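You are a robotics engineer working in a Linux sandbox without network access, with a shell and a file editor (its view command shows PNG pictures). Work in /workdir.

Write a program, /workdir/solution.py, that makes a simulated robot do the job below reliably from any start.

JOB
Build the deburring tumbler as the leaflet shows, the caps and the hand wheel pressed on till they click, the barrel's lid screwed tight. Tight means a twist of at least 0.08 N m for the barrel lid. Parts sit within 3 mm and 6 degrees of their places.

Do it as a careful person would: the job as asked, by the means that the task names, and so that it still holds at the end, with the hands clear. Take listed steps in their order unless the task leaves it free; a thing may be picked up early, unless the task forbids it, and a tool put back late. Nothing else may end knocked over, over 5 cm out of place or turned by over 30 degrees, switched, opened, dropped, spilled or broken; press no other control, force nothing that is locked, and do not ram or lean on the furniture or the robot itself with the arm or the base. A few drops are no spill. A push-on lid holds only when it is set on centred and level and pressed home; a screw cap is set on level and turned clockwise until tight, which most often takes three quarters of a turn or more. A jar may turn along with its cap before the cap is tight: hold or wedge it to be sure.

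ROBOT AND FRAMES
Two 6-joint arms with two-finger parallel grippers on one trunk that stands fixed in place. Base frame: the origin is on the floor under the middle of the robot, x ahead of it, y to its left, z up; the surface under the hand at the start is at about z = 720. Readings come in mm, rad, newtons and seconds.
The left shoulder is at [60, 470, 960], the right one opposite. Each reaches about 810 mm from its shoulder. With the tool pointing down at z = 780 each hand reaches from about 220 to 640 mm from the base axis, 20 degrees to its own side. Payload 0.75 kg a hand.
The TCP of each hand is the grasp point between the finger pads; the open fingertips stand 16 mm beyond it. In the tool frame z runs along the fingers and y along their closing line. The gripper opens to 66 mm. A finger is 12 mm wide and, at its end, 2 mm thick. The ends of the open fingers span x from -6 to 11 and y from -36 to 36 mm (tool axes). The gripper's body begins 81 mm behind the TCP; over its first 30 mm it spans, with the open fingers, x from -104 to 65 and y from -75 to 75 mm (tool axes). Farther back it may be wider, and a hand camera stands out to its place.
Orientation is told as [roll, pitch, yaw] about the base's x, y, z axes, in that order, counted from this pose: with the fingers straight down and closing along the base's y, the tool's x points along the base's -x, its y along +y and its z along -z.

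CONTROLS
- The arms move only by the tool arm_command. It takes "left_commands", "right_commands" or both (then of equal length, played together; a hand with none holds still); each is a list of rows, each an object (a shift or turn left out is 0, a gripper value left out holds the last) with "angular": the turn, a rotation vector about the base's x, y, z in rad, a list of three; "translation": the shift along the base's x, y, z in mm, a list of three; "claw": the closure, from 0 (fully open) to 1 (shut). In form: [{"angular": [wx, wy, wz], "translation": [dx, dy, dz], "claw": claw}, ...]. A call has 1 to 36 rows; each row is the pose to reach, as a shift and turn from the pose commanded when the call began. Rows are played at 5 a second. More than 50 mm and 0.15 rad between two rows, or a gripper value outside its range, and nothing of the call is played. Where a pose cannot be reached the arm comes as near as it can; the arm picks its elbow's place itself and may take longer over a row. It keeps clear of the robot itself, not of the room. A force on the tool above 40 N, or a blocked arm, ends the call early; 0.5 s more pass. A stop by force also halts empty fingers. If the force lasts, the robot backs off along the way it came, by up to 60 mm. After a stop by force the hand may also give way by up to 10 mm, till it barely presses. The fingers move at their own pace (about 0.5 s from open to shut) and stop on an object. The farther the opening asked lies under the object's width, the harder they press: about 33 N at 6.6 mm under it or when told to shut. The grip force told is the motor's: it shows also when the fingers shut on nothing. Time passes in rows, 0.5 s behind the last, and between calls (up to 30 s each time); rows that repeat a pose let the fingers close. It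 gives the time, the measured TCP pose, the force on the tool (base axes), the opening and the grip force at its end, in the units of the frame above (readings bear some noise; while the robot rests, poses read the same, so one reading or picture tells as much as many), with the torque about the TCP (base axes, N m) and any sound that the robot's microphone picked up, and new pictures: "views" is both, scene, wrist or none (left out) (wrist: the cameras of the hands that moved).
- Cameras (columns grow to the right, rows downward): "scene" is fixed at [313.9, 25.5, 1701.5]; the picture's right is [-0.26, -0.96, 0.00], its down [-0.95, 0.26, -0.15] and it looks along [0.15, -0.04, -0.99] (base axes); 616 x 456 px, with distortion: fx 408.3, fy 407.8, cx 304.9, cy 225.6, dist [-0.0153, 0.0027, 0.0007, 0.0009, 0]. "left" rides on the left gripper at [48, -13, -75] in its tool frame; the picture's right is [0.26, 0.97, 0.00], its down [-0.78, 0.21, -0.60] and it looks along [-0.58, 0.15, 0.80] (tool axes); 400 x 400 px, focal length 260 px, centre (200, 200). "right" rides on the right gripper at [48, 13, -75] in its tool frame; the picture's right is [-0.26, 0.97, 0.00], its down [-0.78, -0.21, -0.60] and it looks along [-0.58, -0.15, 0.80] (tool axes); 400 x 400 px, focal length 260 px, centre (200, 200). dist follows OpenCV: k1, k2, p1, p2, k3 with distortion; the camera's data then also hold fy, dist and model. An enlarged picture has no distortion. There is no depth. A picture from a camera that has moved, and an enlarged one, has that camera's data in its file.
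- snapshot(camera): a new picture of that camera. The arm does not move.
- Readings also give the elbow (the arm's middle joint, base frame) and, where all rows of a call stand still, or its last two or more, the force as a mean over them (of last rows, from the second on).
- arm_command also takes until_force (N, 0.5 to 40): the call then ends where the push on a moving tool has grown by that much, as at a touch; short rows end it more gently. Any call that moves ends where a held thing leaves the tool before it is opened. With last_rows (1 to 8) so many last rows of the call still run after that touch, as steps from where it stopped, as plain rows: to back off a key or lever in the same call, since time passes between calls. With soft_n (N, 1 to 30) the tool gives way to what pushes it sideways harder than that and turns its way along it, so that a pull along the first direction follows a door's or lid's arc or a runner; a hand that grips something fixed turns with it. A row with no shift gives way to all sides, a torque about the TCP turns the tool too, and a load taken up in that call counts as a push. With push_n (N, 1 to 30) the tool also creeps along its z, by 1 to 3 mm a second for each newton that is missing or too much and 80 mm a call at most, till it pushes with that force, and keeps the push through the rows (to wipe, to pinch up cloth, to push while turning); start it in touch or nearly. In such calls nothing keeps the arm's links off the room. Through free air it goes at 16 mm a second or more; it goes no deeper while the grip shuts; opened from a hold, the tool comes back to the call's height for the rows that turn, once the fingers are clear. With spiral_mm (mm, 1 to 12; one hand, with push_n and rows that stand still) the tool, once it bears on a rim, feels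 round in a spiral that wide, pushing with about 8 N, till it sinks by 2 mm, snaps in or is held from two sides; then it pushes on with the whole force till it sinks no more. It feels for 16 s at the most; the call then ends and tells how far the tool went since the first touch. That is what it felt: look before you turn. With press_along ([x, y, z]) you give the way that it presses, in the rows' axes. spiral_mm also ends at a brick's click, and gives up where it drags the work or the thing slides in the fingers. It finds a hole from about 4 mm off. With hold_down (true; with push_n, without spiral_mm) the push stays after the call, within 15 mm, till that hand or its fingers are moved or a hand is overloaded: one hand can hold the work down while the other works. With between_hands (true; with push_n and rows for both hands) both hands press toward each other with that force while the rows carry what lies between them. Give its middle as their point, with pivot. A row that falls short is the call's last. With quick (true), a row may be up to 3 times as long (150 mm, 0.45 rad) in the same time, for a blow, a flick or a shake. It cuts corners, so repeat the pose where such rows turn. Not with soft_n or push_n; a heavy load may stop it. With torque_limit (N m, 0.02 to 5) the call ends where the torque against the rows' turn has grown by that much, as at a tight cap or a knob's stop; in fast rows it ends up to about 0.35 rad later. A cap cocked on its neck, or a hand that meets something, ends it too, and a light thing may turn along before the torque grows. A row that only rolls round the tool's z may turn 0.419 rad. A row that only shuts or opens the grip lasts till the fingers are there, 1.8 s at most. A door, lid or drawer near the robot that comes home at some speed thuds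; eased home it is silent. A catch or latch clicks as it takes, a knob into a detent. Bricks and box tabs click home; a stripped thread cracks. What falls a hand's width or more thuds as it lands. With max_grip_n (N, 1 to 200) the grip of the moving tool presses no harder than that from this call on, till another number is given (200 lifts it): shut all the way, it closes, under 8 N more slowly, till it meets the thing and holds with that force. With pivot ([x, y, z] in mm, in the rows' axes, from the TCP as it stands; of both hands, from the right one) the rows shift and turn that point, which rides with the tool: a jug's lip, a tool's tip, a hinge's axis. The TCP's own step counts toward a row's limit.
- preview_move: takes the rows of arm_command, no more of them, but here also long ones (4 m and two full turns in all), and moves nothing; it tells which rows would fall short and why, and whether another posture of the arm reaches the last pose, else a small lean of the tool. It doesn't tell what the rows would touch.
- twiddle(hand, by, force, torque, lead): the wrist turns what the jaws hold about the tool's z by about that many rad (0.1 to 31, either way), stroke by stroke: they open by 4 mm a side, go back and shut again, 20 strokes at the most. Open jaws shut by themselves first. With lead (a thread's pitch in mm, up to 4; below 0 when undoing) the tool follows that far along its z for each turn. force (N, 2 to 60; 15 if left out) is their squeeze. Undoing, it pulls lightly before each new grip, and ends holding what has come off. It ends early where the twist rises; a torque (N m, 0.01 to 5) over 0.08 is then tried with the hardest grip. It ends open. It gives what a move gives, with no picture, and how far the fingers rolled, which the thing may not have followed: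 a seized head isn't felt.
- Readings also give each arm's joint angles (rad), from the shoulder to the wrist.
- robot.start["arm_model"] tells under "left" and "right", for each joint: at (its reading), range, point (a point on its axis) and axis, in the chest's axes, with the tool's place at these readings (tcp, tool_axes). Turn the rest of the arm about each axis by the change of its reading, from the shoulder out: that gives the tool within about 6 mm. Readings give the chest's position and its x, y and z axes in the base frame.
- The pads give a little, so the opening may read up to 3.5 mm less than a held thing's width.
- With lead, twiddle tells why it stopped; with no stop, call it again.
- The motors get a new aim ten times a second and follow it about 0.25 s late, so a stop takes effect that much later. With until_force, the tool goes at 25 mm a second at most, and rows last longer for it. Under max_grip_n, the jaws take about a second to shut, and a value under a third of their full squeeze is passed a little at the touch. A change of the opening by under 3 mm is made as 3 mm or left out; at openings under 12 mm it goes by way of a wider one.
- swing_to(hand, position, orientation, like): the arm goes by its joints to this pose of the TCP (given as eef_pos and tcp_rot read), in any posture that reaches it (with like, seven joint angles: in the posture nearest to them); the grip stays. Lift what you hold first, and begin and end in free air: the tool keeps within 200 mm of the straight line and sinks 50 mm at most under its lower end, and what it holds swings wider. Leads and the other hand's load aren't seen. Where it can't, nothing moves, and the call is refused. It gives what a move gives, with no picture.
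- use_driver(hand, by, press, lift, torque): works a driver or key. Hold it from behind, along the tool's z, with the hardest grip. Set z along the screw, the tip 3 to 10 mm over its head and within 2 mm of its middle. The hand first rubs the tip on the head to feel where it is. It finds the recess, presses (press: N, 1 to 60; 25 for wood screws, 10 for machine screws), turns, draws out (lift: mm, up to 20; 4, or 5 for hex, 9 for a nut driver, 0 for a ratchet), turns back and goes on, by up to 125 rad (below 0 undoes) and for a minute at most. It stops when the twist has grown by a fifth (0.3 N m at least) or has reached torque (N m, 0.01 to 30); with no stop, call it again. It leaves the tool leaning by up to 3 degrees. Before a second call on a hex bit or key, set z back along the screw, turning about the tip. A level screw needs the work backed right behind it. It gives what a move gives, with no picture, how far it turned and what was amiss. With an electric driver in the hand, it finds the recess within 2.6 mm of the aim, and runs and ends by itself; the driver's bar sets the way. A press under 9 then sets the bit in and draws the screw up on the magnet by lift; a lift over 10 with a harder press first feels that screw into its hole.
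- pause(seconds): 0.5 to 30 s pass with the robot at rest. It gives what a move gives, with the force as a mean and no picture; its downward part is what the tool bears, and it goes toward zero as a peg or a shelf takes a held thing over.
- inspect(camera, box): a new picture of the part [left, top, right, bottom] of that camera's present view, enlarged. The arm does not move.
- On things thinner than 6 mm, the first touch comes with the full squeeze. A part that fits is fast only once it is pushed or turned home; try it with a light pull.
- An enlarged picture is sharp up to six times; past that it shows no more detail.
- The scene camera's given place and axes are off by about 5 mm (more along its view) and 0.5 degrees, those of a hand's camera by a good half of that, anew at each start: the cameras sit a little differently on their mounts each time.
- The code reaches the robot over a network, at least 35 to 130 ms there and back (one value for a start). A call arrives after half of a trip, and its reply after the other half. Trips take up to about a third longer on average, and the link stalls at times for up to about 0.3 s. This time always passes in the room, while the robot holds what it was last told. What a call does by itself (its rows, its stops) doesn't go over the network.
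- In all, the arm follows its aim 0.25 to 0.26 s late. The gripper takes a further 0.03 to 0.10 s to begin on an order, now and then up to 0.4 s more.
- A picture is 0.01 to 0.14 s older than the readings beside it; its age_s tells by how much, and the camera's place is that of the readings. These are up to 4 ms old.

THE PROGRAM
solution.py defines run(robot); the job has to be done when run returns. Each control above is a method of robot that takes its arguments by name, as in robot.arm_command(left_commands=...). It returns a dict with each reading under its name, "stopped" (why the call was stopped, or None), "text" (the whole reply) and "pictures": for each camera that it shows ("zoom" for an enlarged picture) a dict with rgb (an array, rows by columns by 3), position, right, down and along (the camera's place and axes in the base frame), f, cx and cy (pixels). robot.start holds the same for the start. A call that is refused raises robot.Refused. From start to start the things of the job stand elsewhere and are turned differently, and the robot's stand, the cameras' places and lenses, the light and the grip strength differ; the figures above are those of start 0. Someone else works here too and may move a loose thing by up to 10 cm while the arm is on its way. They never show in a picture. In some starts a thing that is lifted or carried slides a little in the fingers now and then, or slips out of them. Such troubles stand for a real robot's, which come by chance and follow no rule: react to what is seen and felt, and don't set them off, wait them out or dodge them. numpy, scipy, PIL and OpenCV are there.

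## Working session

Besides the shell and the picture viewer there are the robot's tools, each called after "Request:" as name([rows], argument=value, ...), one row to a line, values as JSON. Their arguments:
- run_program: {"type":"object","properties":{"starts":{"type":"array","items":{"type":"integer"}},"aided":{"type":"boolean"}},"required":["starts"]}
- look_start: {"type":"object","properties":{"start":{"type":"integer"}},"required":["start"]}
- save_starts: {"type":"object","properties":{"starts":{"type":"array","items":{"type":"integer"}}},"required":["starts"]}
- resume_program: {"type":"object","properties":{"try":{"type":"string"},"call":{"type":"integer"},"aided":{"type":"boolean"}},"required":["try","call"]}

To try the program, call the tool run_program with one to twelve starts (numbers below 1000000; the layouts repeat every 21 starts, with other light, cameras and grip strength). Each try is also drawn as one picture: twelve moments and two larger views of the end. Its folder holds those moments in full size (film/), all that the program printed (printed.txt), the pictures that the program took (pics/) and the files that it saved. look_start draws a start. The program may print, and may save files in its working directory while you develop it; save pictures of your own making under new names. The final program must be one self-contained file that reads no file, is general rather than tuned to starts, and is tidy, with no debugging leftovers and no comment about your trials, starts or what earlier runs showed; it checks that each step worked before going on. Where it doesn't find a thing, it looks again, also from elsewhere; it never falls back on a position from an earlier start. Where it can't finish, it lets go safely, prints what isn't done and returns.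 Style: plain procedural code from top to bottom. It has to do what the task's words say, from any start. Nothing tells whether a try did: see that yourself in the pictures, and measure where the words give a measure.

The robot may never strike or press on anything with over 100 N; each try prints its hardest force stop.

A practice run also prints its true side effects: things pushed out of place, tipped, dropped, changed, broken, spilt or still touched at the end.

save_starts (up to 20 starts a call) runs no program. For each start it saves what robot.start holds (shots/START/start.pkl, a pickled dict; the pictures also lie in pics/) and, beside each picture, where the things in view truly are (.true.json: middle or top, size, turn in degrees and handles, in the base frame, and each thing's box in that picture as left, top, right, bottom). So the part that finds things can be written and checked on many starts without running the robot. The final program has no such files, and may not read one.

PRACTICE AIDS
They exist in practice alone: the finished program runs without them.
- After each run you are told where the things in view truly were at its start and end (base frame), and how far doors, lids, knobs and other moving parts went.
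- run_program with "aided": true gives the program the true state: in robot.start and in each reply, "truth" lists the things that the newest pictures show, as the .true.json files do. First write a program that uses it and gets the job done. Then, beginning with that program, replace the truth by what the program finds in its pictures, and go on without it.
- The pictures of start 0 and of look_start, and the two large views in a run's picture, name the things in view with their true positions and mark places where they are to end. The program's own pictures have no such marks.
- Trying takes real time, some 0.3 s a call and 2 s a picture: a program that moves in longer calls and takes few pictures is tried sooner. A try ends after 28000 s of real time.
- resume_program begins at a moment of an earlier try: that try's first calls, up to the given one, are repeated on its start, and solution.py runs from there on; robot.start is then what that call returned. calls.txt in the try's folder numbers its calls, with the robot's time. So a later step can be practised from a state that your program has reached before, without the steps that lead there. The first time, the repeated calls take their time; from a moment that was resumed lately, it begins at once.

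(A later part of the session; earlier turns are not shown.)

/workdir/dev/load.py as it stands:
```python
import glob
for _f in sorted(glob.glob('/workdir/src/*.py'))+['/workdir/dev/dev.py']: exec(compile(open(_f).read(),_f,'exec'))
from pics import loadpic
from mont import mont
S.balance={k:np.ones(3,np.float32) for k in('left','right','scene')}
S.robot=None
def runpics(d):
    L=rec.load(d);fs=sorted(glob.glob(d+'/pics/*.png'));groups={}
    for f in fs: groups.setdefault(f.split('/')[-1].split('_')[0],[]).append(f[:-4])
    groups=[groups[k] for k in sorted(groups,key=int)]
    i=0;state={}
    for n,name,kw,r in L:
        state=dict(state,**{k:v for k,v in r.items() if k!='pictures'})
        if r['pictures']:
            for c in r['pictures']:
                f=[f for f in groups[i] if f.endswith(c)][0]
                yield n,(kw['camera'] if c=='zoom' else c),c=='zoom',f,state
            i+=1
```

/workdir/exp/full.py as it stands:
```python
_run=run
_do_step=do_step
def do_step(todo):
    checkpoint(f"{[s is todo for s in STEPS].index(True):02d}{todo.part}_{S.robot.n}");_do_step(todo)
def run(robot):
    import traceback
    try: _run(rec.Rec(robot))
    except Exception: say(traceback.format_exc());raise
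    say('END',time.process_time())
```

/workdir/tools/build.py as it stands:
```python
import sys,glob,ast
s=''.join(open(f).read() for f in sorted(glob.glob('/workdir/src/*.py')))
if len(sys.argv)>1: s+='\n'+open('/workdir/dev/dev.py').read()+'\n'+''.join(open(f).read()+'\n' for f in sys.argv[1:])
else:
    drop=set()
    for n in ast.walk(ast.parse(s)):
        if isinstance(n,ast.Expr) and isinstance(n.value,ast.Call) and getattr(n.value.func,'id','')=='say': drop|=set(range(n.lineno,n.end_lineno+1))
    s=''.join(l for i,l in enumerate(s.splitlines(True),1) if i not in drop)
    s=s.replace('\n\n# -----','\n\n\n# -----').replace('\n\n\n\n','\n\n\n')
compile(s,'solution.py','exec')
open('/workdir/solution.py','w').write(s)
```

Request:
run_program(starts=[20,252,253,254,255,256,257,258,259,260])

```text
start 20: the program ran to its end; ended at 1061 s after 793 calls; force stops 0; side effects: none; picture: runs/060_start20/film.png
truly, at the start (base frame, mm): chip pan middle [402.0, 3.0, 730.0], turned -133.0 degrees; bearing block middle [603.0, 25.0, 743.0], turned -144.0 degrees; bearing block middle [561.0, 128.0, 743.0], turned -144.0 degrees; bearing block middle [524.0, 111.0, 743.0], turned -132.0 degrees; bearing block middle [549.0, 40.0, 743.0], turned -145.0 degrees; drive roller middle [583.0, -189.0, 740.0], turned 143.0 degrees; idle roller middle [629.0, -210.0, 740.0], turned 143.0 degrees; tumbler barrel middle [717.0, -89.0, 769.0], turned 19.0 degrees; bearing cap middle [250.0, -208.0, 726.0], turned -165.0 degrees; bearing cap middle [351.0, -85.0, 726.0], turned -137.0 degrees; bearing cap middle [280.0, -147.0, 726.0], turned -127.0 degrees; bearing cap middle [348.0, -228.0, 726.0], turned -138.0 degrees; hand wheel middle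 [421.0, -219.0, 729.0], turned 54.0 degrees; barrel lid middle [364.0, -288.0, 727.0], turned 80.0 degrees; tumbler base middle [491.0, -110.0, 730.0], turned -135.0 degrees; leaflet middle [675.0, -361.0, 853.0], turned -135.0 degrees
truly, at the end (base frame, mm): chip pan middle [491.0, -109.0, 740.0], turned -135.0 degrees; bearing block middle [527.0, -44.0, 753.0], turned -135.0 degrees; bearing block middle [455.0, -176.0, 753.0], turned -135.0 degrees; bearing block middle [557.0, -74.0, 753.0], turned -135.0 degrees; bearing block middle [425.0, -146.0, 753.0], turned -135.0 degrees; drive roller middle [468.0, -102.0, 767.0], turned 135.0 degrees; idle roller middle [506.0, -126.0, 767.0], turned -45.0 degrees; tumbler barrel middle [496.0, -105.0, 797.0], turned 135.0 degrees; bearing cap middle [527.0, -44.0, 773.0], turned 45.0 degrees; bearing cap middle [455.0, -176.0, 773.0], turned -135.0 degrees; bearing cap middle [425.0, -146.0, 773.0], turned -135.0 degrees; bearing cap middle [557.0, -74.0, 773.0], turned -135.0 degrees; hand wheel middle [405.0, -166.0, 767.0], turned 135.0 degrees; barrel lid middle [528.0, -73.0, 797.0], turned 135.0 degrees; leaflet middle [675.0, -361.0, 853.0], turned -135.0 degrees; tumbler base middle [491.0, -110.0, 730.0], turned -135.0 degrees
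Trouble: the cap 4 is not where it was
The tumbler is built.

start 252: the program ran to its end; ended at 1140 s after 810 calls; force stops 0; side effects: none; picture: runs/060_start252/film.png
truly, at the start (base frame, mm): chip pan middle [379.0, -64.0, 730.0], turned -126.0 degrees; bearing block middle [683.0, 98.0, 743.0], turned -109.0 degrees; bearing block middle [523.0, 125.0, 743.0], turned -179.0 degrees; bearing block middle [619.0, 89.0, 743.0], turned -125.0 degrees; bearing block middle [457.0, 10.0, 743.0], turned -121.0 degrees; drive roller middle [603.0, -161.0, 740.0], turned 140.0 degrees; idle roller middle [648.0, -185.0, 740.0], turned 140.0 degrees; tumbler barrel middle [656.0, -2.0, 769.0], turned 37.0 degrees; bearing cap middle [267.0, -239.0, 726.0], turned -147.0 degrees; bearing cap middle [300.0, -119.0, 726.0], turned -108.0 degrees; bearing cap middle [317.0, -218.0, 726.0], turned -96.0 degrees; bearing cap middle [376.0, -181.0, 726.0], turned -143.0 degrees; hand wheel middle [364.0, -267.0, 729.0], turned 16.0 degrees; barrel lid middle [534.0, -291.0, 727.0], turned 32.0 degrees; leaflet middle [710.0, -328.0, 853.0], turned -135.0 degrees; tumbler base middle [491.0, -110.0, 730.0], turned -135.0 degrees
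truly, at the end (base frame, mm): chip pan middle [490.0, -110.0, 740.0], turned -135.0 degrees; bearing block middle [527.0, -44.0, 753.0], turned -135.0 degrees; bearing block middle [557.0, -74.0, 753.0], turned -135.0 degrees; bearing block middle [425.0, -146.0, 753.0], turned -135.0 degrees; bearing block middle [456.0, -176.0, 753.0], turned -135.0 degrees; drive roller middle [468.0, -103.0, 767.0], turned 135.0 degrees; idle roller middle [507.0, -125.0, 767.0], turned -45.0 degrees; tumbler barrel middle [496.0, -106.0, 797.0], turned 135.0 degrees; bearing cap middle [456.0, -176.0, 773.0], turned 45.0 degrees; bearing cap middle [425.0, -146.0, 773.0], turned -135.0 degrees; bearing cap middle [527.0, -44.0, 773.0], turned 45.0 degrees; bearing cap middle [557.0, -74.0, 773.0], turned -135.0 degrees; hand wheel middle [405.0, -166.0, 767.0], turned 135.0 degrees; barrel lid middle [527.0, -74.0, 797.0], turned 135.0 degrees; leaflet middle [710.0, -328.0, 853.0], turned -135.0 degrees; tumbler base middle [491.0, -110.0, 730.0], turned -135.0 degrees
Trouble: the left arm did not get there: out of reach
Trouble: the block 3 has slid in the fingers
The tumbler is built.

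start 253: the program ran to its end; ended at 1145 s after 842 calls; force stops 0; side effects: none; picture: runs/060_start253/film.png
truly, at the start (base frame, mm): chip pan middle [417.0, -24.0, 730.0], turned -139.0 degrees; bearing block middle [493.0, 60.0, 743.0], turned -160.0 degrees; bearing block middle [559.0, 113.0, 743.0], turned -155.0 degrees; bearing block middle [637.0, 132.0, 743.0], turned -101.0 degrees; bearing block middle [538.0, 42.0, 743.0], turned -110.0 degrees; drive roller middle [602.0, -129.0, 740.0], turned 135.0 degrees; idle roller middle [645.0, -157.0, 740.0], turned 135.0 degrees; tumbler barrel middle [628.0, 3.0, 769.0], turned 65.0 degrees; bearing cap middle [288.0, -267.0, 726.0], turned -162.0 degrees; bearing cap middle [324.0, -89.0, 726.0], turned -145.0 degrees; bearing cap middle [239.0, -138.0, 726.0], turned -129.0 degrees; bearing cap middle [331.0, -206.0, 726.0], turned -167.0 degrees; hand wheel middle [390.0, -230.0, 729.0], turned 65.0 degrees; barrel lid middle [475.0, -296.0, 727.0], turned 62.0 degrees; tumbler base middle [491.0, -110.0, 730.0], turned -135.0 degrees; leaflet middle [669.0, -332.0, 853.0], turned -137.0 degrees
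truly, at the end (base frame, mm): chip pan middle [490.0, -110.0, 740.0], turned -135.0 degrees; bearing block middle [558.0, -74.0, 753.0], turned -135.0 degrees; bearing block middle [527.0, -44.0, 753.0], turned -135.0 degrees; bearing block middle [426.0, -146.0, 753.0], turned -135.0 degrees; bearing block middle [456.0, -176.0, 753.0], turned -135.0 degrees; drive roller middle [468.0, -103.0, 767.0], turned 135.0 degrees; idle roller middle [506.0, -125.0, 767.0], turned -45.0 degrees; tumbler barrel middle [495.0, -107.0, 797.0], turned -44.0 degrees; bearing cap middle [558.0, -74.0, 773.0], turned 45.0 degrees; bearing cap middle [456.0, -176.0, 773.0], turned -135.0 degrees; bearing cap middle [426.0, -146.0, 773.0], turned 45.0 degrees; bearing cap middle [527.0, -44.0, 773.0], turned -135.0 degrees; hand wheel middle [405.0, -167.0, 767.0], turned 135.0 degrees; barrel lid middle [527.0, -75.0, 797.0], turned 135.0 degrees; leaflet middle [669.0, -332.0, 853.0], turned -137.0 degrees; tumbler base middle [492.0, -110.0, 730.0], turned -135.0 degrees
Trouble: the right arm did not get there: stopped in row 8 (right hand): the held thing left the tool; the commanded pose is now the measured one
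The pan was not put back: it has slipped out of the fingers
The tumbler is built.

start 254: the program ran to its end; ended at 1114 s after 797 calls; force stops 0; side effects: none; picture: runs/060_start254/film.png
truly, at the start (base frame, mm): chip pan middle [447.0, 34.0, 730.0], turned -132.0 degrees; bearing block middle [553.0, 174.0, 743.0], turned -95.0 degrees; bearing block middle [511.0, 107.0, 743.0], turned -152.0 degrees; bearing block middle [602.0, 87.0, 743.0], turned -123.0 degrees; bearing block middle [557.0, 53.0, 743.0], turned -154.0 degrees; drive roller middle [624.0, -113.0, 740.0], turned 134.0 degrees; idle roller middle [667.0, -142.0, 740.0], turned 134.0 degrees; tumbler barrel middle [611.0, -20.0, 769.0], turned 23.0 degrees; bearing cap middle [249.0, -185.0, 726.0], turned -130.0 degrees; bearing cap middle [268.0, -125.0, 726.0], turned -130.0 degrees; bearing cap middle [352.0, -59.0, 726.0], turned -165.0 degrees; bearing cap middle [305.0, -105.0, 726.0], turned -134.0 degrees; hand wheel middle [350.0, -253.0, 729.0], turned 40.0 degrees; barrel lid middle [439.0, -277.0, 727.0], turned 7.0 degrees; tumbler base middle [491.0, -110.0, 730.0], turned -135.0 degrees; leaflet middle [710.0, -328.0, 853.0], turned -135.0 degrees
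truly, at the end (base frame, mm): chip pan middle [490.0, -110.0, 740.0], turned -135.0 degrees; bearing block middle [558.0, -74.0, 753.0], turned -135.0 degrees; bearing block middle [527.0, -44.0, 753.0], turned -135.0 degrees; bearing block middle [425.0, -146.0, 753.0], turned -135.0 degrees; bearing block middle [456.0, -176.0, 753.0], turned -135.0 degrees; drive roller middle [468.0, -102.0, 767.0], turned 135.0 degrees; idle roller middle [506.0, -124.0, 767.0], turned -45.0 degrees; tumbler barrel middle [495.0, -105.0, 797.0], turned 135.0 degrees; bearing cap middle [558.0, -74.0, 773.0], turned -135.0 degrees; bearing cap middle [425.0, -146.0, 773.0], turned 45.0 degrees; bearing cap middle [527.0, -44.0, 773.0], turned -135.0 degrees; bearing cap middle [456.0, -176.0, 773.0], turned -135.0 degrees; hand wheel middle [405.0, -166.0, 767.0], turned 135.0 degrees; barrel lid middle [527.0, -74.0, 797.0], turned 135.0 degrees; leaflet middle [710.0, -328.0, 853.0], turned -135.0 degrees; tumbler base middle [491.0, -110.0, 730.0], turned -135.0 degrees
The tumbler is built.

start 255: the program ran to its end; ended at 1030 s after 765 calls; force stops 0; side effects: none; picture: runs/060_start255/film.png
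truly, at the start (base frame, mm): chip pan middle [430.0, -8.0, 730.0], turned -131.0 degrees; bearing block middle [564.0, 188.0, 743.0], turned -124.0 degrees; bearing block middle [559.0, 124.0, 743.0], turned -124.0 degrees; bearing block middle [494.0, 49.0, 743.0], turned -128.0 degrees; bearing block middle [515.0, 82.0, 743.0], turned -104.0 degrees; drive roller middle [583.0, -188.0, 740.0], turned 138.0 degrees; idle roller middle [627.0, -213.0, 740.0], turned 138.0 degrees; tumbler barrel middle [668.0, -62.0, 769.0], turned 80.0 degrees; bearing cap middle [241.0, -203.0, 726.0], turned -177.0 degrees; bearing cap middle [333.0, -40.0, 726.0], turned -140.0 degrees; bearing cap middle [291.0, -82.0, 726.0], turned -125.0 degrees; bearing cap middle [335.0, -110.0, 726.0], turned -161.0 degrees; hand wheel middle [386.0, -250.0, 729.0], turned 21.0 degrees; barrel lid middle [346.0, -298.0, 727.0], turned 53.0 degrees; tumbler base middle [491.0, -110.0, 730.0], turned -135.0 degrees; leaflet middle [710.0, -328.0, 853.0], turned -135.0 degrees
truly, at the end (base frame, mm): chip pan middle [490.0, -110.0, 740.0], turned -135.0 degrees; bearing block middle [558.0, -74.0, 753.0], turned -135.0 degrees; bearing block middle [456.0, -175.0, 753.0], turned -135.0 degrees; bearing block middle [425.0, -146.0, 753.0], turned -135.0 degrees; bearing block middle [527.0, -44.0, 753.0], turned -135.0 degrees; drive roller middle [468.0, -102.0, 767.0], turned 135.0 degrees; idle roller middle [507.0, -124.0, 767.0], turned -45.0 degrees; tumbler barrel middle [495.0, -105.0, 797.0], turned -45.0 degrees; bearing cap middle [527.0, -44.0, 773.0], turned 45.0 degrees; bearing cap middle [425.0, -146.0, 773.0], turned -135.0 degrees; bearing cap middle [456.0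, -175.0, 773.0], turned -135.0 degrees; bearing cap middle [558.0, -74.0, 773.0], turned -135.0 degrees; hand wheel middle [405.0, -165.0, 767.0], turned 135.0 degrees; barrel lid middle [527.0, -73.0, 797.0], turned 135.0 degrees; leaflet middle [710.0, -328.0, 853.0], turned -135.0 degrees; tumbler base middle [491.0, -110.0, 730.0], turned -135.0 degrees
Trouble: the cap 1 is not where it was
The tumbler is built.

start 256: the program ran to its end; ended at 1163 s after 836 calls; force stops 0; side effects: none; picture: runs/060_start256/film.png
truly, at the start (base frame, mm): chip pan middle [360.0, -35.0, 730.0], turned -137.0 degrees; bearing block middle [620.0, 134.0, 743.0], turned -154.0 degrees; bearing block middle [493.0, 90.0, 743.0], turned -117.0 degrees; bearing block middle [579.0, 100.0, 743.0], turned -120.0 degrees; bearing block middle [550.0, 56.0, 743.0], turned -107.0 degrees; drive roller middle [629.0, -131.0, 740.0], turned 139.0 degrees; idle roller middle [674.0, -155.0, 740.0], turned 139.0 degrees; tumbler barrel middle [634.0, 6.0, 769.0], turned 59.0 degrees; bearing cap middle [288.0, -260.0, 726.0], turned -151.0 degrees; bearing cap middle [291.0, -114.0, 726.0], turned -119.0 degrees; bearing cap middle [298.0, -197.0, 726.0], turned -99.0 degrees; bearing cap middle [385.0, -202.0, 726.0], turned -131.0 degrees; hand wheel middle [543.0, -256.0, 729.0], turned 56.0 degrees; barrel lid middle [419.0, -288.0, 727.0], turned 34.0 degrees; tumbler base middle [491.0, -110.0, 730.0], turned -135.0 degrees; leaflet middle [703.0, -325.0, 853.0], turned -136.0 degrees
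truly, at the end (base frame, mm): chip pan middle [492.0, -110.0, 740.0], turned -135.0 degrees; bearing block middle [456.0, -175.0, 753.0], turned -135.0 degrees; bearing block middle [558.0, -74.0, 753.0], turned -135.0 degrees; bearing block middle [527.0, -43.0, 753.0], turned -135.0 degrees; bearing block middle [426.0, -145.0, 753.0], turned -135.0 degrees; drive roller middle [468.0, -102.0, 767.0], turned 135.0 degrees; idle roller middle [507.0, -125.0, 767.0], turned -45.0 degrees; tumbler barrel middle [496.0, -105.0, 797.0], turned -45.0 degrees; bearing cap middle [527.0, -43.0, 773.0], turned 45.0 degrees; bearing cap middle [426.0, -145.0, 773.0], turned -135.0 degrees; bearing cap middle [456.0, -175.0, 773.0], turned -135.0 degrees; bearing cap middle [558.0, -74.0, 773.0], turned -135.0 degrees; hand wheel middle [405.0, -165.0, 767.0], turned -45.0 degrees; barrel lid middle [528.0, -73.0, 797.0], turned 135.0 degrees; leaflet middle [703.0, -325.0, 853.0], turned -136.0 degrees; tumbler base middle [491.0, -110.0, 730.0], turned -135.0 degrees
Trouble: the pan is not where it was
Trouble: the cap 4 has slid in the fingers
The tumbler is built.

start 257: the program ran to its end; ended at 1042 s after 769 calls; force stops 0; side effects: none; picture: runs/060_start257/film.png
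truly, at the start (base frame, mm): chip pan middle [426.0, 12.0, 730.0], turned -134.0 degrees; bearing block middle [562.0, 150.0, 743.0], turned -115.0 degrees; bearing block middle [519.0, 102.0, 743.0], turned -143.0 degrees; bearing block middle [601.0, 116.0, 743.0], turned -137.0 degrees; bearing block middle [541.0, 60.0, 743.0], turned -129.0 degrees; drive roller middle [587.0, -166.0, 740.0], turned 137.0 degrees; idle roller middle [631.0, -192.0, 740.0], turned 137.0 degrees; tumbler barrel middle [658.0, 15.0, 769.0], turned 77.0 degrees; bearing cap middle [244.0, -158.0, 726.0], turned -144.0 degrees; bearing cap middle [282.0, -89.0, 726.0], turned -124.0 degrees; bearing cap middle [326.0, -209.0, 726.0], turned -115.0 degrees; bearing cap middle [346.0, -128.0, 726.0], turned -148.0 degrees; hand wheel middle [499.0, -274.0, 729.0], turned 75.0 degrees; barrel lid middle [349.0, -287.0, 727.0], turned 76.0 degrees; leaflet middle [684.0, -344.0, 853.0], turned -134.0 degrees; tumbler base middle [491.0, -110.0, 730.0], turned -135.0 degrees
truly, at the end (base frame, mm): chip pan middle [491.0, -109.0, 740.0], turned -135.0 degrees; bearing block middle [558.0, -74.0, 753.0], turned -135.0 degrees; bearing block middle [527.0, -44.0, 753.0], turned -135.0 degrees; bearing block middle [426.0, -145.0, 753.0], turned -135.0 degrees; bearing block middle [456.0, -176.0, 753.0], turned -135.0 degrees; drive roller middle [469.0, -102.0, 767.0], turned 135.0 degrees; idle roller middle [507.0, -124.0, 767.0], turned 135.0 degrees; tumbler barrel middle [495.0, -106.0, 797.0], turned -45.0 degrees; bearing cap middle [456.0, -176.0, 773.0], turned 45.0 degrees; bearing cap middle [426.0, -145.0, 773.0], turned -135.0 degrees; bearing cap middle [558.0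, -74.0, 773.0], turned 45.0 degrees; bearing cap middle [527.0, -44.0, 773.0], turned -135.0 degrees; hand wheel middle [406.0, -165.0, 767.0], turned 135.0 degrees; barrel lid middle [526.0, -75.0, 797.0], turned 135.0 degrees; leaflet middle [684.0, -344.0, 853.0], turned -134.0 degrees; tumbler base middle [491.0, -110.0, 730.0], turned -135.0 degrees
The tumbler is built.

start 258: the program ran to its end; ended at 1059 s after 816 calls; force stops 0; side effects: none; picture: runs/060_start258/film.png
truly, at the start (base frame, mm): chip pan middle [417.0, -20.0, 730.0], turned -123.0 degrees; bearing block middle [522.0, 30.0, 743.0], turned -127.0 degrees; bearing block middle [533.0, 120.0, 743.0], turned -133.0 degrees; bearing block middle [623.0, 96.0, 743.0], turned -122.0 degrees; bearing block middle [583.0, -10.0, 743.0], turned -129.0 degrees; drive roller middle [566.0, -197.0, 740.0], turned 140.0 degrees; idle roller middle [611.0, -221.0, 740.0], turned 140.0 degrees; tumbler barrel middle [649.0, -44.0, 769.0], turned 34.0 degrees; bearing cap middle [251.0, -231.0, 726.0], turned -123.0 degrees; bearing cap middle [349.0, -80.0, 726.0], turned -97.0 degrees; bearing cap middle [313.0, -193.0, 726.0], turned -141.0 degrees; bearing cap middle [346.0, -149.0, 726.0], turned -168.0 degrees; hand wheel middle [396.0, -236.0, 729.0], turned 59.0 degrees; barrel lid middle [344.0, -277.0, 727.0], turned 71.0 degrees; tumbler base middle [491.0, -110.0, 730.0], turned -135.0 degrees; roller rest middle [592.0, -204.0, 731.0], turned -130.0 degrees
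truly, at the end (base frame, mm): chip pan middle [491.0, -109.0, 740.0], turned -135.0 degrees; bearing block middle [527.0, -44.0, 753.0], turned -135.0 degrees; bearing block middle [557.0, -74.0, 753.0], turned -135.0 degrees; bearing block middle [456.0, -176.0, 753.0], turned -135.0 degrees; bearing block middle [425.0, -146.0, 753.0], turned -135.0 degrees; drive roller middle [468.0, -102.0, 767.0], turned 135.0 degrees; idle roller middle [507.0, -125.0, 767.0], turned -45.0 degrees; tumbler barrel middle [495.0, -105.0, 797.0], turned 134.0 degrees; bearing cap middle [456.0, -176.0, 773.0], turned -135.0 degrees; bearing cap middle [425.0, -146.0, 773.0], turned -135.0 degrees; bearing cap middle [557.0, -74.0, 773.0], turned -135.0 degrees; bearing cap middle [527.0, -44.0, 773.0], turned -135.0 degrees; hand wheel middle [405.0, -165.0, 767.0], turned 135.0 degrees; barrel lid middle [527.0, -74.0, 797.0], turned 135.0 degrees; roller rest middle [592.0, -204.0, 731.0], turned -130.0 degrees; leaflet middle [710.0, -328.0, 853.0], turned -135.0 degrees
Trouble: the cap 4 is not where it was
The tumbler is built.

start 259: the program ran to its end; ended at 1040 s after 805 calls; force stops 0; side effects: none; picture: runs/060_start259/film.png
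truly, at the start (base frame, mm): chip pan middle [427.0, 27.0, 730.0], turned -140.0 degrees; bearing block middle [595.0, 145.0, 743.0], turned -112.0 degrees; bearing block middle [539.0, 115.0, 743.0], turned -132.0 degrees; bearing block middle [637.0, 100.0, 743.0], turned -150.0 degrees; bearing block middle [584.0, 45.0, 743.0], turned -135.0 degrees; drive roller middle [563.0, -203.0, 740.0], turned 149.0 degrees; idle roller middle [611.0, -219.0, 740.0], turned 149.0 degrees; tumbler barrel middle [662.0, -75.0, 769.0], turned 22.0 degrees; bearing cap middle [266.0, -222.0, 726.0], turned -143.0 degrees; bearing cap middle [363.0, -75.0, 726.0], turned -118.0 degrees; bearing cap middle [290.0, -179.0, 726.0], turned -160.0 degrees; bearing cap middle [331.0, -208.0, 726.0], turned -142.0 degrees; hand wheel middle [375.0, -259.0, 729.0], turned 55.0 degrees; barrel lid middle [400.0, -333.0, 727.0], turned 34.0 degrees; tumbler base middle [491.0, -110.0, 730.0], turned -135.0 degrees; roller rest middle [589.0, -206.0, 731.0], turned -121.0 degrees
truly, at the end (base frame, mm): chip pan middle [491.0, -108.0, 740.0], turned -135.0 degrees; bearing block middle [456.0, -175.0, 753.0], turned -135.0 degrees; bearing block middle [558.0, -74.0, 753.0], turned -135.0 degrees; bearing block middle [527.0, -44.0, 753.0], turned -135.0 degrees; bearing block middle [425.0, -146.0, 753.0], turned -135.0 degrees; drive roller middle [469.0, -103.0, 767.0], turned 135.0 degrees; idle roller middle [506.0, -125.0, 767.0], turned -45.0 degrees; tumbler barrel middle [496.0, -106.0, 797.0], turned 135.0 degrees; bearing cap middle [527.0, -44.0, 773.0], turned 45.0 degrees; bearing cap middle [425.0, -146.0, 773.0], turned -135.0 degrees; bearing cap middle [456.0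, -175.0, 773.0], turned -135.0 degrees; bearing cap middle [558.0, -74.0, 773.0], turned -135.0 degrees; hand wheel middle [405.0, -166.0, 767.0], turned 135.0 degrees; barrel lid middle [527.0, -74.0, 797.0], turned 135.0 degrees; roller rest middle [590.0, -206.0, 731.0], turned -121.0 degrees; leaflet middle [710.0, -328.0, 853.0], turned -135.0 degrees
Trouble: the pan is not where it was
The tumbler is built.

start 260: the program ran to its end; ended at 1062 s after 729 calls; force stops 0; side effects: none; picture: runs/060_start260/film.png
truly, at the start (base frame, mm): chip pan middle [436.0, 8.0, 730.0], turned -133.0 degrees; bearing block middle [599.0, 144.0, 743.0], turned -146.0 degrees; bearing block middle [481.0, 91.0, 743.0], turned -134.0 degrees; bearing block middle [543.0, 134.0, 743.0], turned -161.0 degrees; bearing block middle [584.0, 78.0, 743.0], turned -155.0 degrees; drive roller middle [608.0, -130.0, 740.0], turned 137.0 degrees; idle roller middle [652.0, -156.0, 740.0], turned 137.0 degrees; tumbler barrel middle [614.0, -3.0, 769.0], turned 31.0 degrees; bearing cap middle [242.0, -186.0, 726.0], turned -140.0 degrees; bearing cap middle [343.0, -42.0, 726.0], turned -150.0 degrees; bearing cap middle [390.0, -309.0, 726.0], turned -119.0 degrees; bearing cap middle [330.0, -153.0, 726.0], turned -155.0 degrees; hand wheel middle [377.0, -240.0, 729.0], turned 27.0 degrees; barrel lid middle [514.0, -294.0, 727.0], turned 31.0 degrees; tumbler base middle [491.0, -110.0, 730.0], turned -135.0 degrees; leaflet middle [699.0, -324.0, 853.0], turned -136.0 degrees
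truly, at the end (base frame, mm): chip pan middle [491.0, -109.0, 740.0], turned -135.0 degrees; bearing block middle [455.0, -176.0, 753.0], turned -135.0 degrees; bearing block middle [557.0, -74.0, 753.0], turned -135.0 degrees; bearing block middle [527.0, -44.0, 753.0], turned -135.0 degrees; bearing block middle [425.0, -146.0, 753.0], turned -135.0 degrees; drive roller middle [468.0, -102.0, 767.0], turned 135.0 degrees; idle roller middle [506.0, -124.0, 767.0], turned -45.0 degrees; tumbler barrel middle [495.0, -106.0, 797.0], turned 135.0 degrees; bearing cap middle [455.0, -176.0, 773.0], turned 45.0 degrees; bearing cap middle [425.0, -146.0, 773.0], turned -135.0 degrees; bearing cap middle [557.0, -74.0, 773.0], turned 45.0 degrees; bearing cap middle [527.0, -44.0, 773.0], turned -135.0 degrees; hand wheel middle [405.0, -165.0, 767.0], turned 135.0 degrees; barrel lid middle [527.0, -74.0, 797.0], turned 135.0 degrees; leaflet middle [699.0, -324.0, 853.0], turned -136.0 degrees; tumbler base middle [491.0, -110.0, 730.0], turned -135.0 degrees
The tumbler is built.
```

View /workdir/runs/060_start253/film.png

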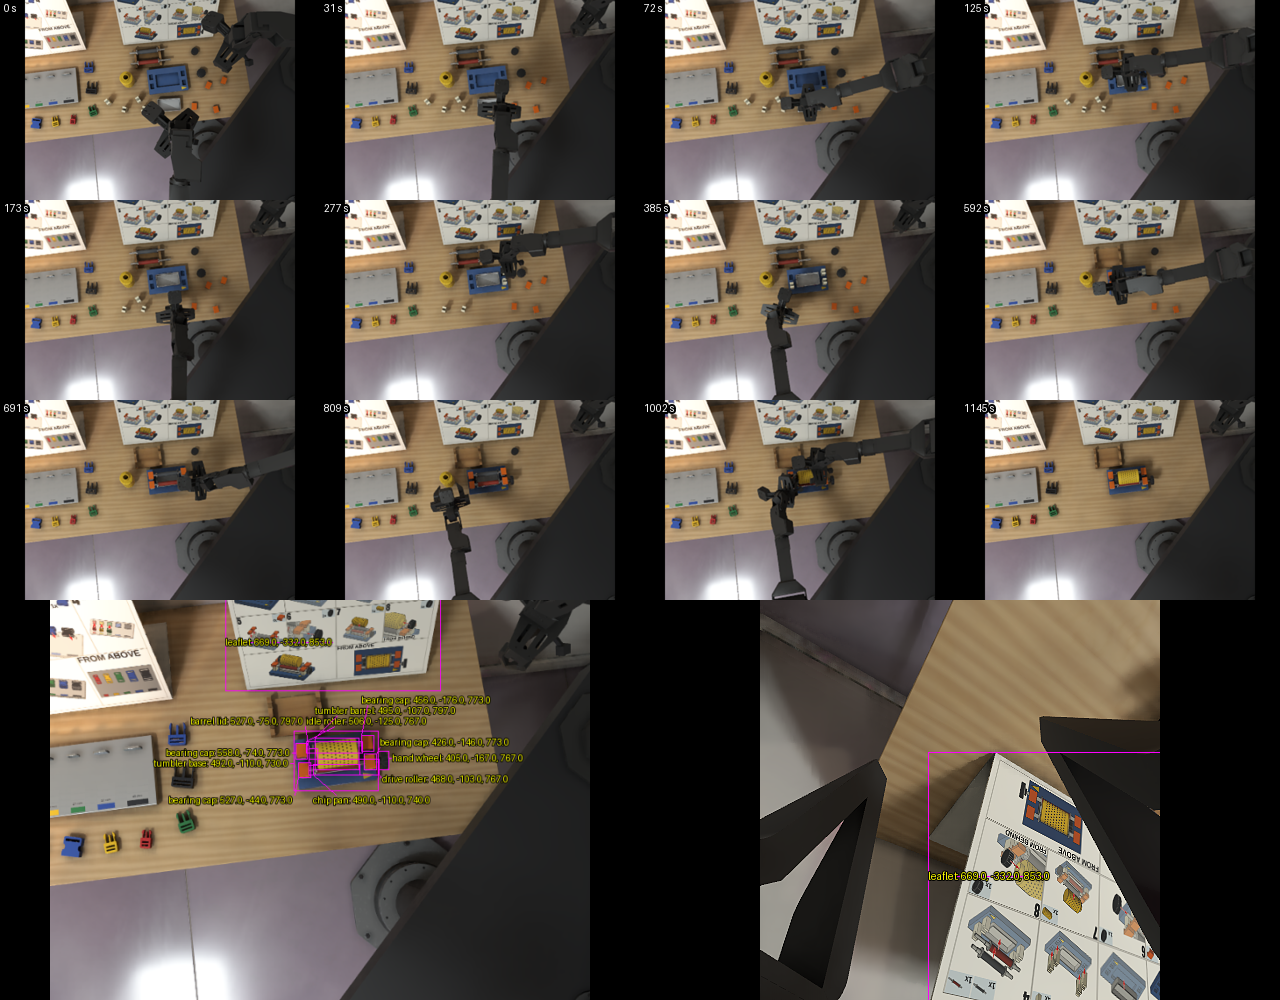

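```bash
cd /workdir; ls runs/060_start252 runs/060_start252/film; sed -n 1,3p runs/060_start252/calls.txt; grep -v "arm_command$\|snapshot$\|inspect$\|swing_to$" runs/060_start25[23]/calls.txt | head; python3 tools/moved.py 2>&1 | tail -30 | cut -c1-160
```

```text
runs/060_start252:
calls.txt
film
film.png
pics
printed.txt
solution.py

runs/060_start252/film:
00_0s.png
01_26s.png
02_74s.png
03_112s.png
04_182s.png
05_254s.png
06_392s.png
07_546s.png
08_676s.png
09_790s.png
10_976s.png
11_1140s.png
1 1.1 s arm_command
2 1.9 s swing_to
3 5.6 s arm_command
034_start6 37 38 chip pan [417. -20.] -> [443.  48.] 73 dir 69 dyaw 0 reach [570, 644] hands [108, 480]
035_start6 472 473 chip pan [ 491. -108.] -> [510. -26.] 84 dir 77 dyaw -12 reach [670, 632] hands [607, 92]
035_start6 472 473 tumbler base [ 491. -110.] -> [510. -27.] 85 dir 77 dyaw -12 reach [670, 631] hands [613, 101]
036_start4 706 707 tumbler barrel [-111.  800.] -> [-185.  818.] 76 dir 166 dyaw 180 reach [426, 1311] hands [1093, 1313]
037_start26 610 611 tumbler barrel [658.  15.] -> [688. -36.] 59 dir -60 dyaw 0 reach [806, 763] hands [58, 577]
044_start44 398 399 tumbler barrel [611. -21.] -> [660.  31.] 71 dir 47 dyaw 0 reach [743, 782] hands [568, 106]
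050_start58 40 41 chip pan [357. -49.] -> [410. -25.] 58 dir 24 dyaw 0 reach [606, 566] hands [73, 447]
050_start79 43 44 chip pan [357. -49.] -> [406. -24.] 55 dir 27 dyaw 1 reach [603, 564] hands [75, 446]
051_start201 63 64 chip pan [456.  26.] -> [414.   1.] 49 dir -149 dyaw -1 reach [588, 589] hands [481, 54]
051_start201 65 66 chip pan [405.  -4.] -> [376. -21.] 34 dir -150 dyaw 0 reach [584, 549] hands [496, 69]
054_start213 40 41 chip pan [430.  -8.] -> [416. -35.] 30 dir -117 dyaw 0 reach [618, 562] hands [126, 492]
055_start206 669 670 barrel lid [ 466. -349.] -> [ 424. -321.] 50 dir 146 dyaw -6 reach [871, 393] hands [823, 52]
055_start206 671 672 barrel lid [ 422. -320.] -> [ 396. -303.] 31 dir 147 dyaw -2 reach [843, 375] hands [789, 69]
055_start212 637 638 barrel lid [393.  -8.] -> [378. -69.] 63 dir -104 dyaw 5 reach [626, 512] hands [55, 491]
055_start212 639 640 barrel lid [378. -70.] -> [ 370. -105.] 36 dir -103 dyaw 2 reach [653, 479] hands [98, 435]
055_start216 94 95 tumbler barrel [649. -44.] -> [ 687. -124.] 89 dir -65 dyaw 3 reach [864, 716] hands [602, 89]
055_start218 518 519 tumbler barrel [614.  -3.] -> [711. -26.] 100 dir -13 dyaw 0 reach [818, 788] hands [554, 273]
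056_start225 226 227 tumbler barrel [677.  37.] -> [759. -11.] 95 dir -30 dyaw 2 reach [849, 836] hands [87, 613]
057_start239 605 606 barrel lid [373. -26.] -> [323. -48.] 55 dir -156 dyaw 1 reach [581, 497] hands [50, 466]
057_start243 617 618 tumbler barrel [692. -47.] -> [651. -12.] 54 dir 140 dyaw 1 reach [763, 748] hands [627, 65]
057_start246 633 634 barrel lid [395.  -8.] -> [455.  14.] 64 dir 20 dyaw -1 reach [603, 625] hands [56, 484]
86
```

```bash
cd /workdir && cp solution.py bak/solution_final1.py && python3 tools/build.py exp/full.py
```

```text
(no output)
```

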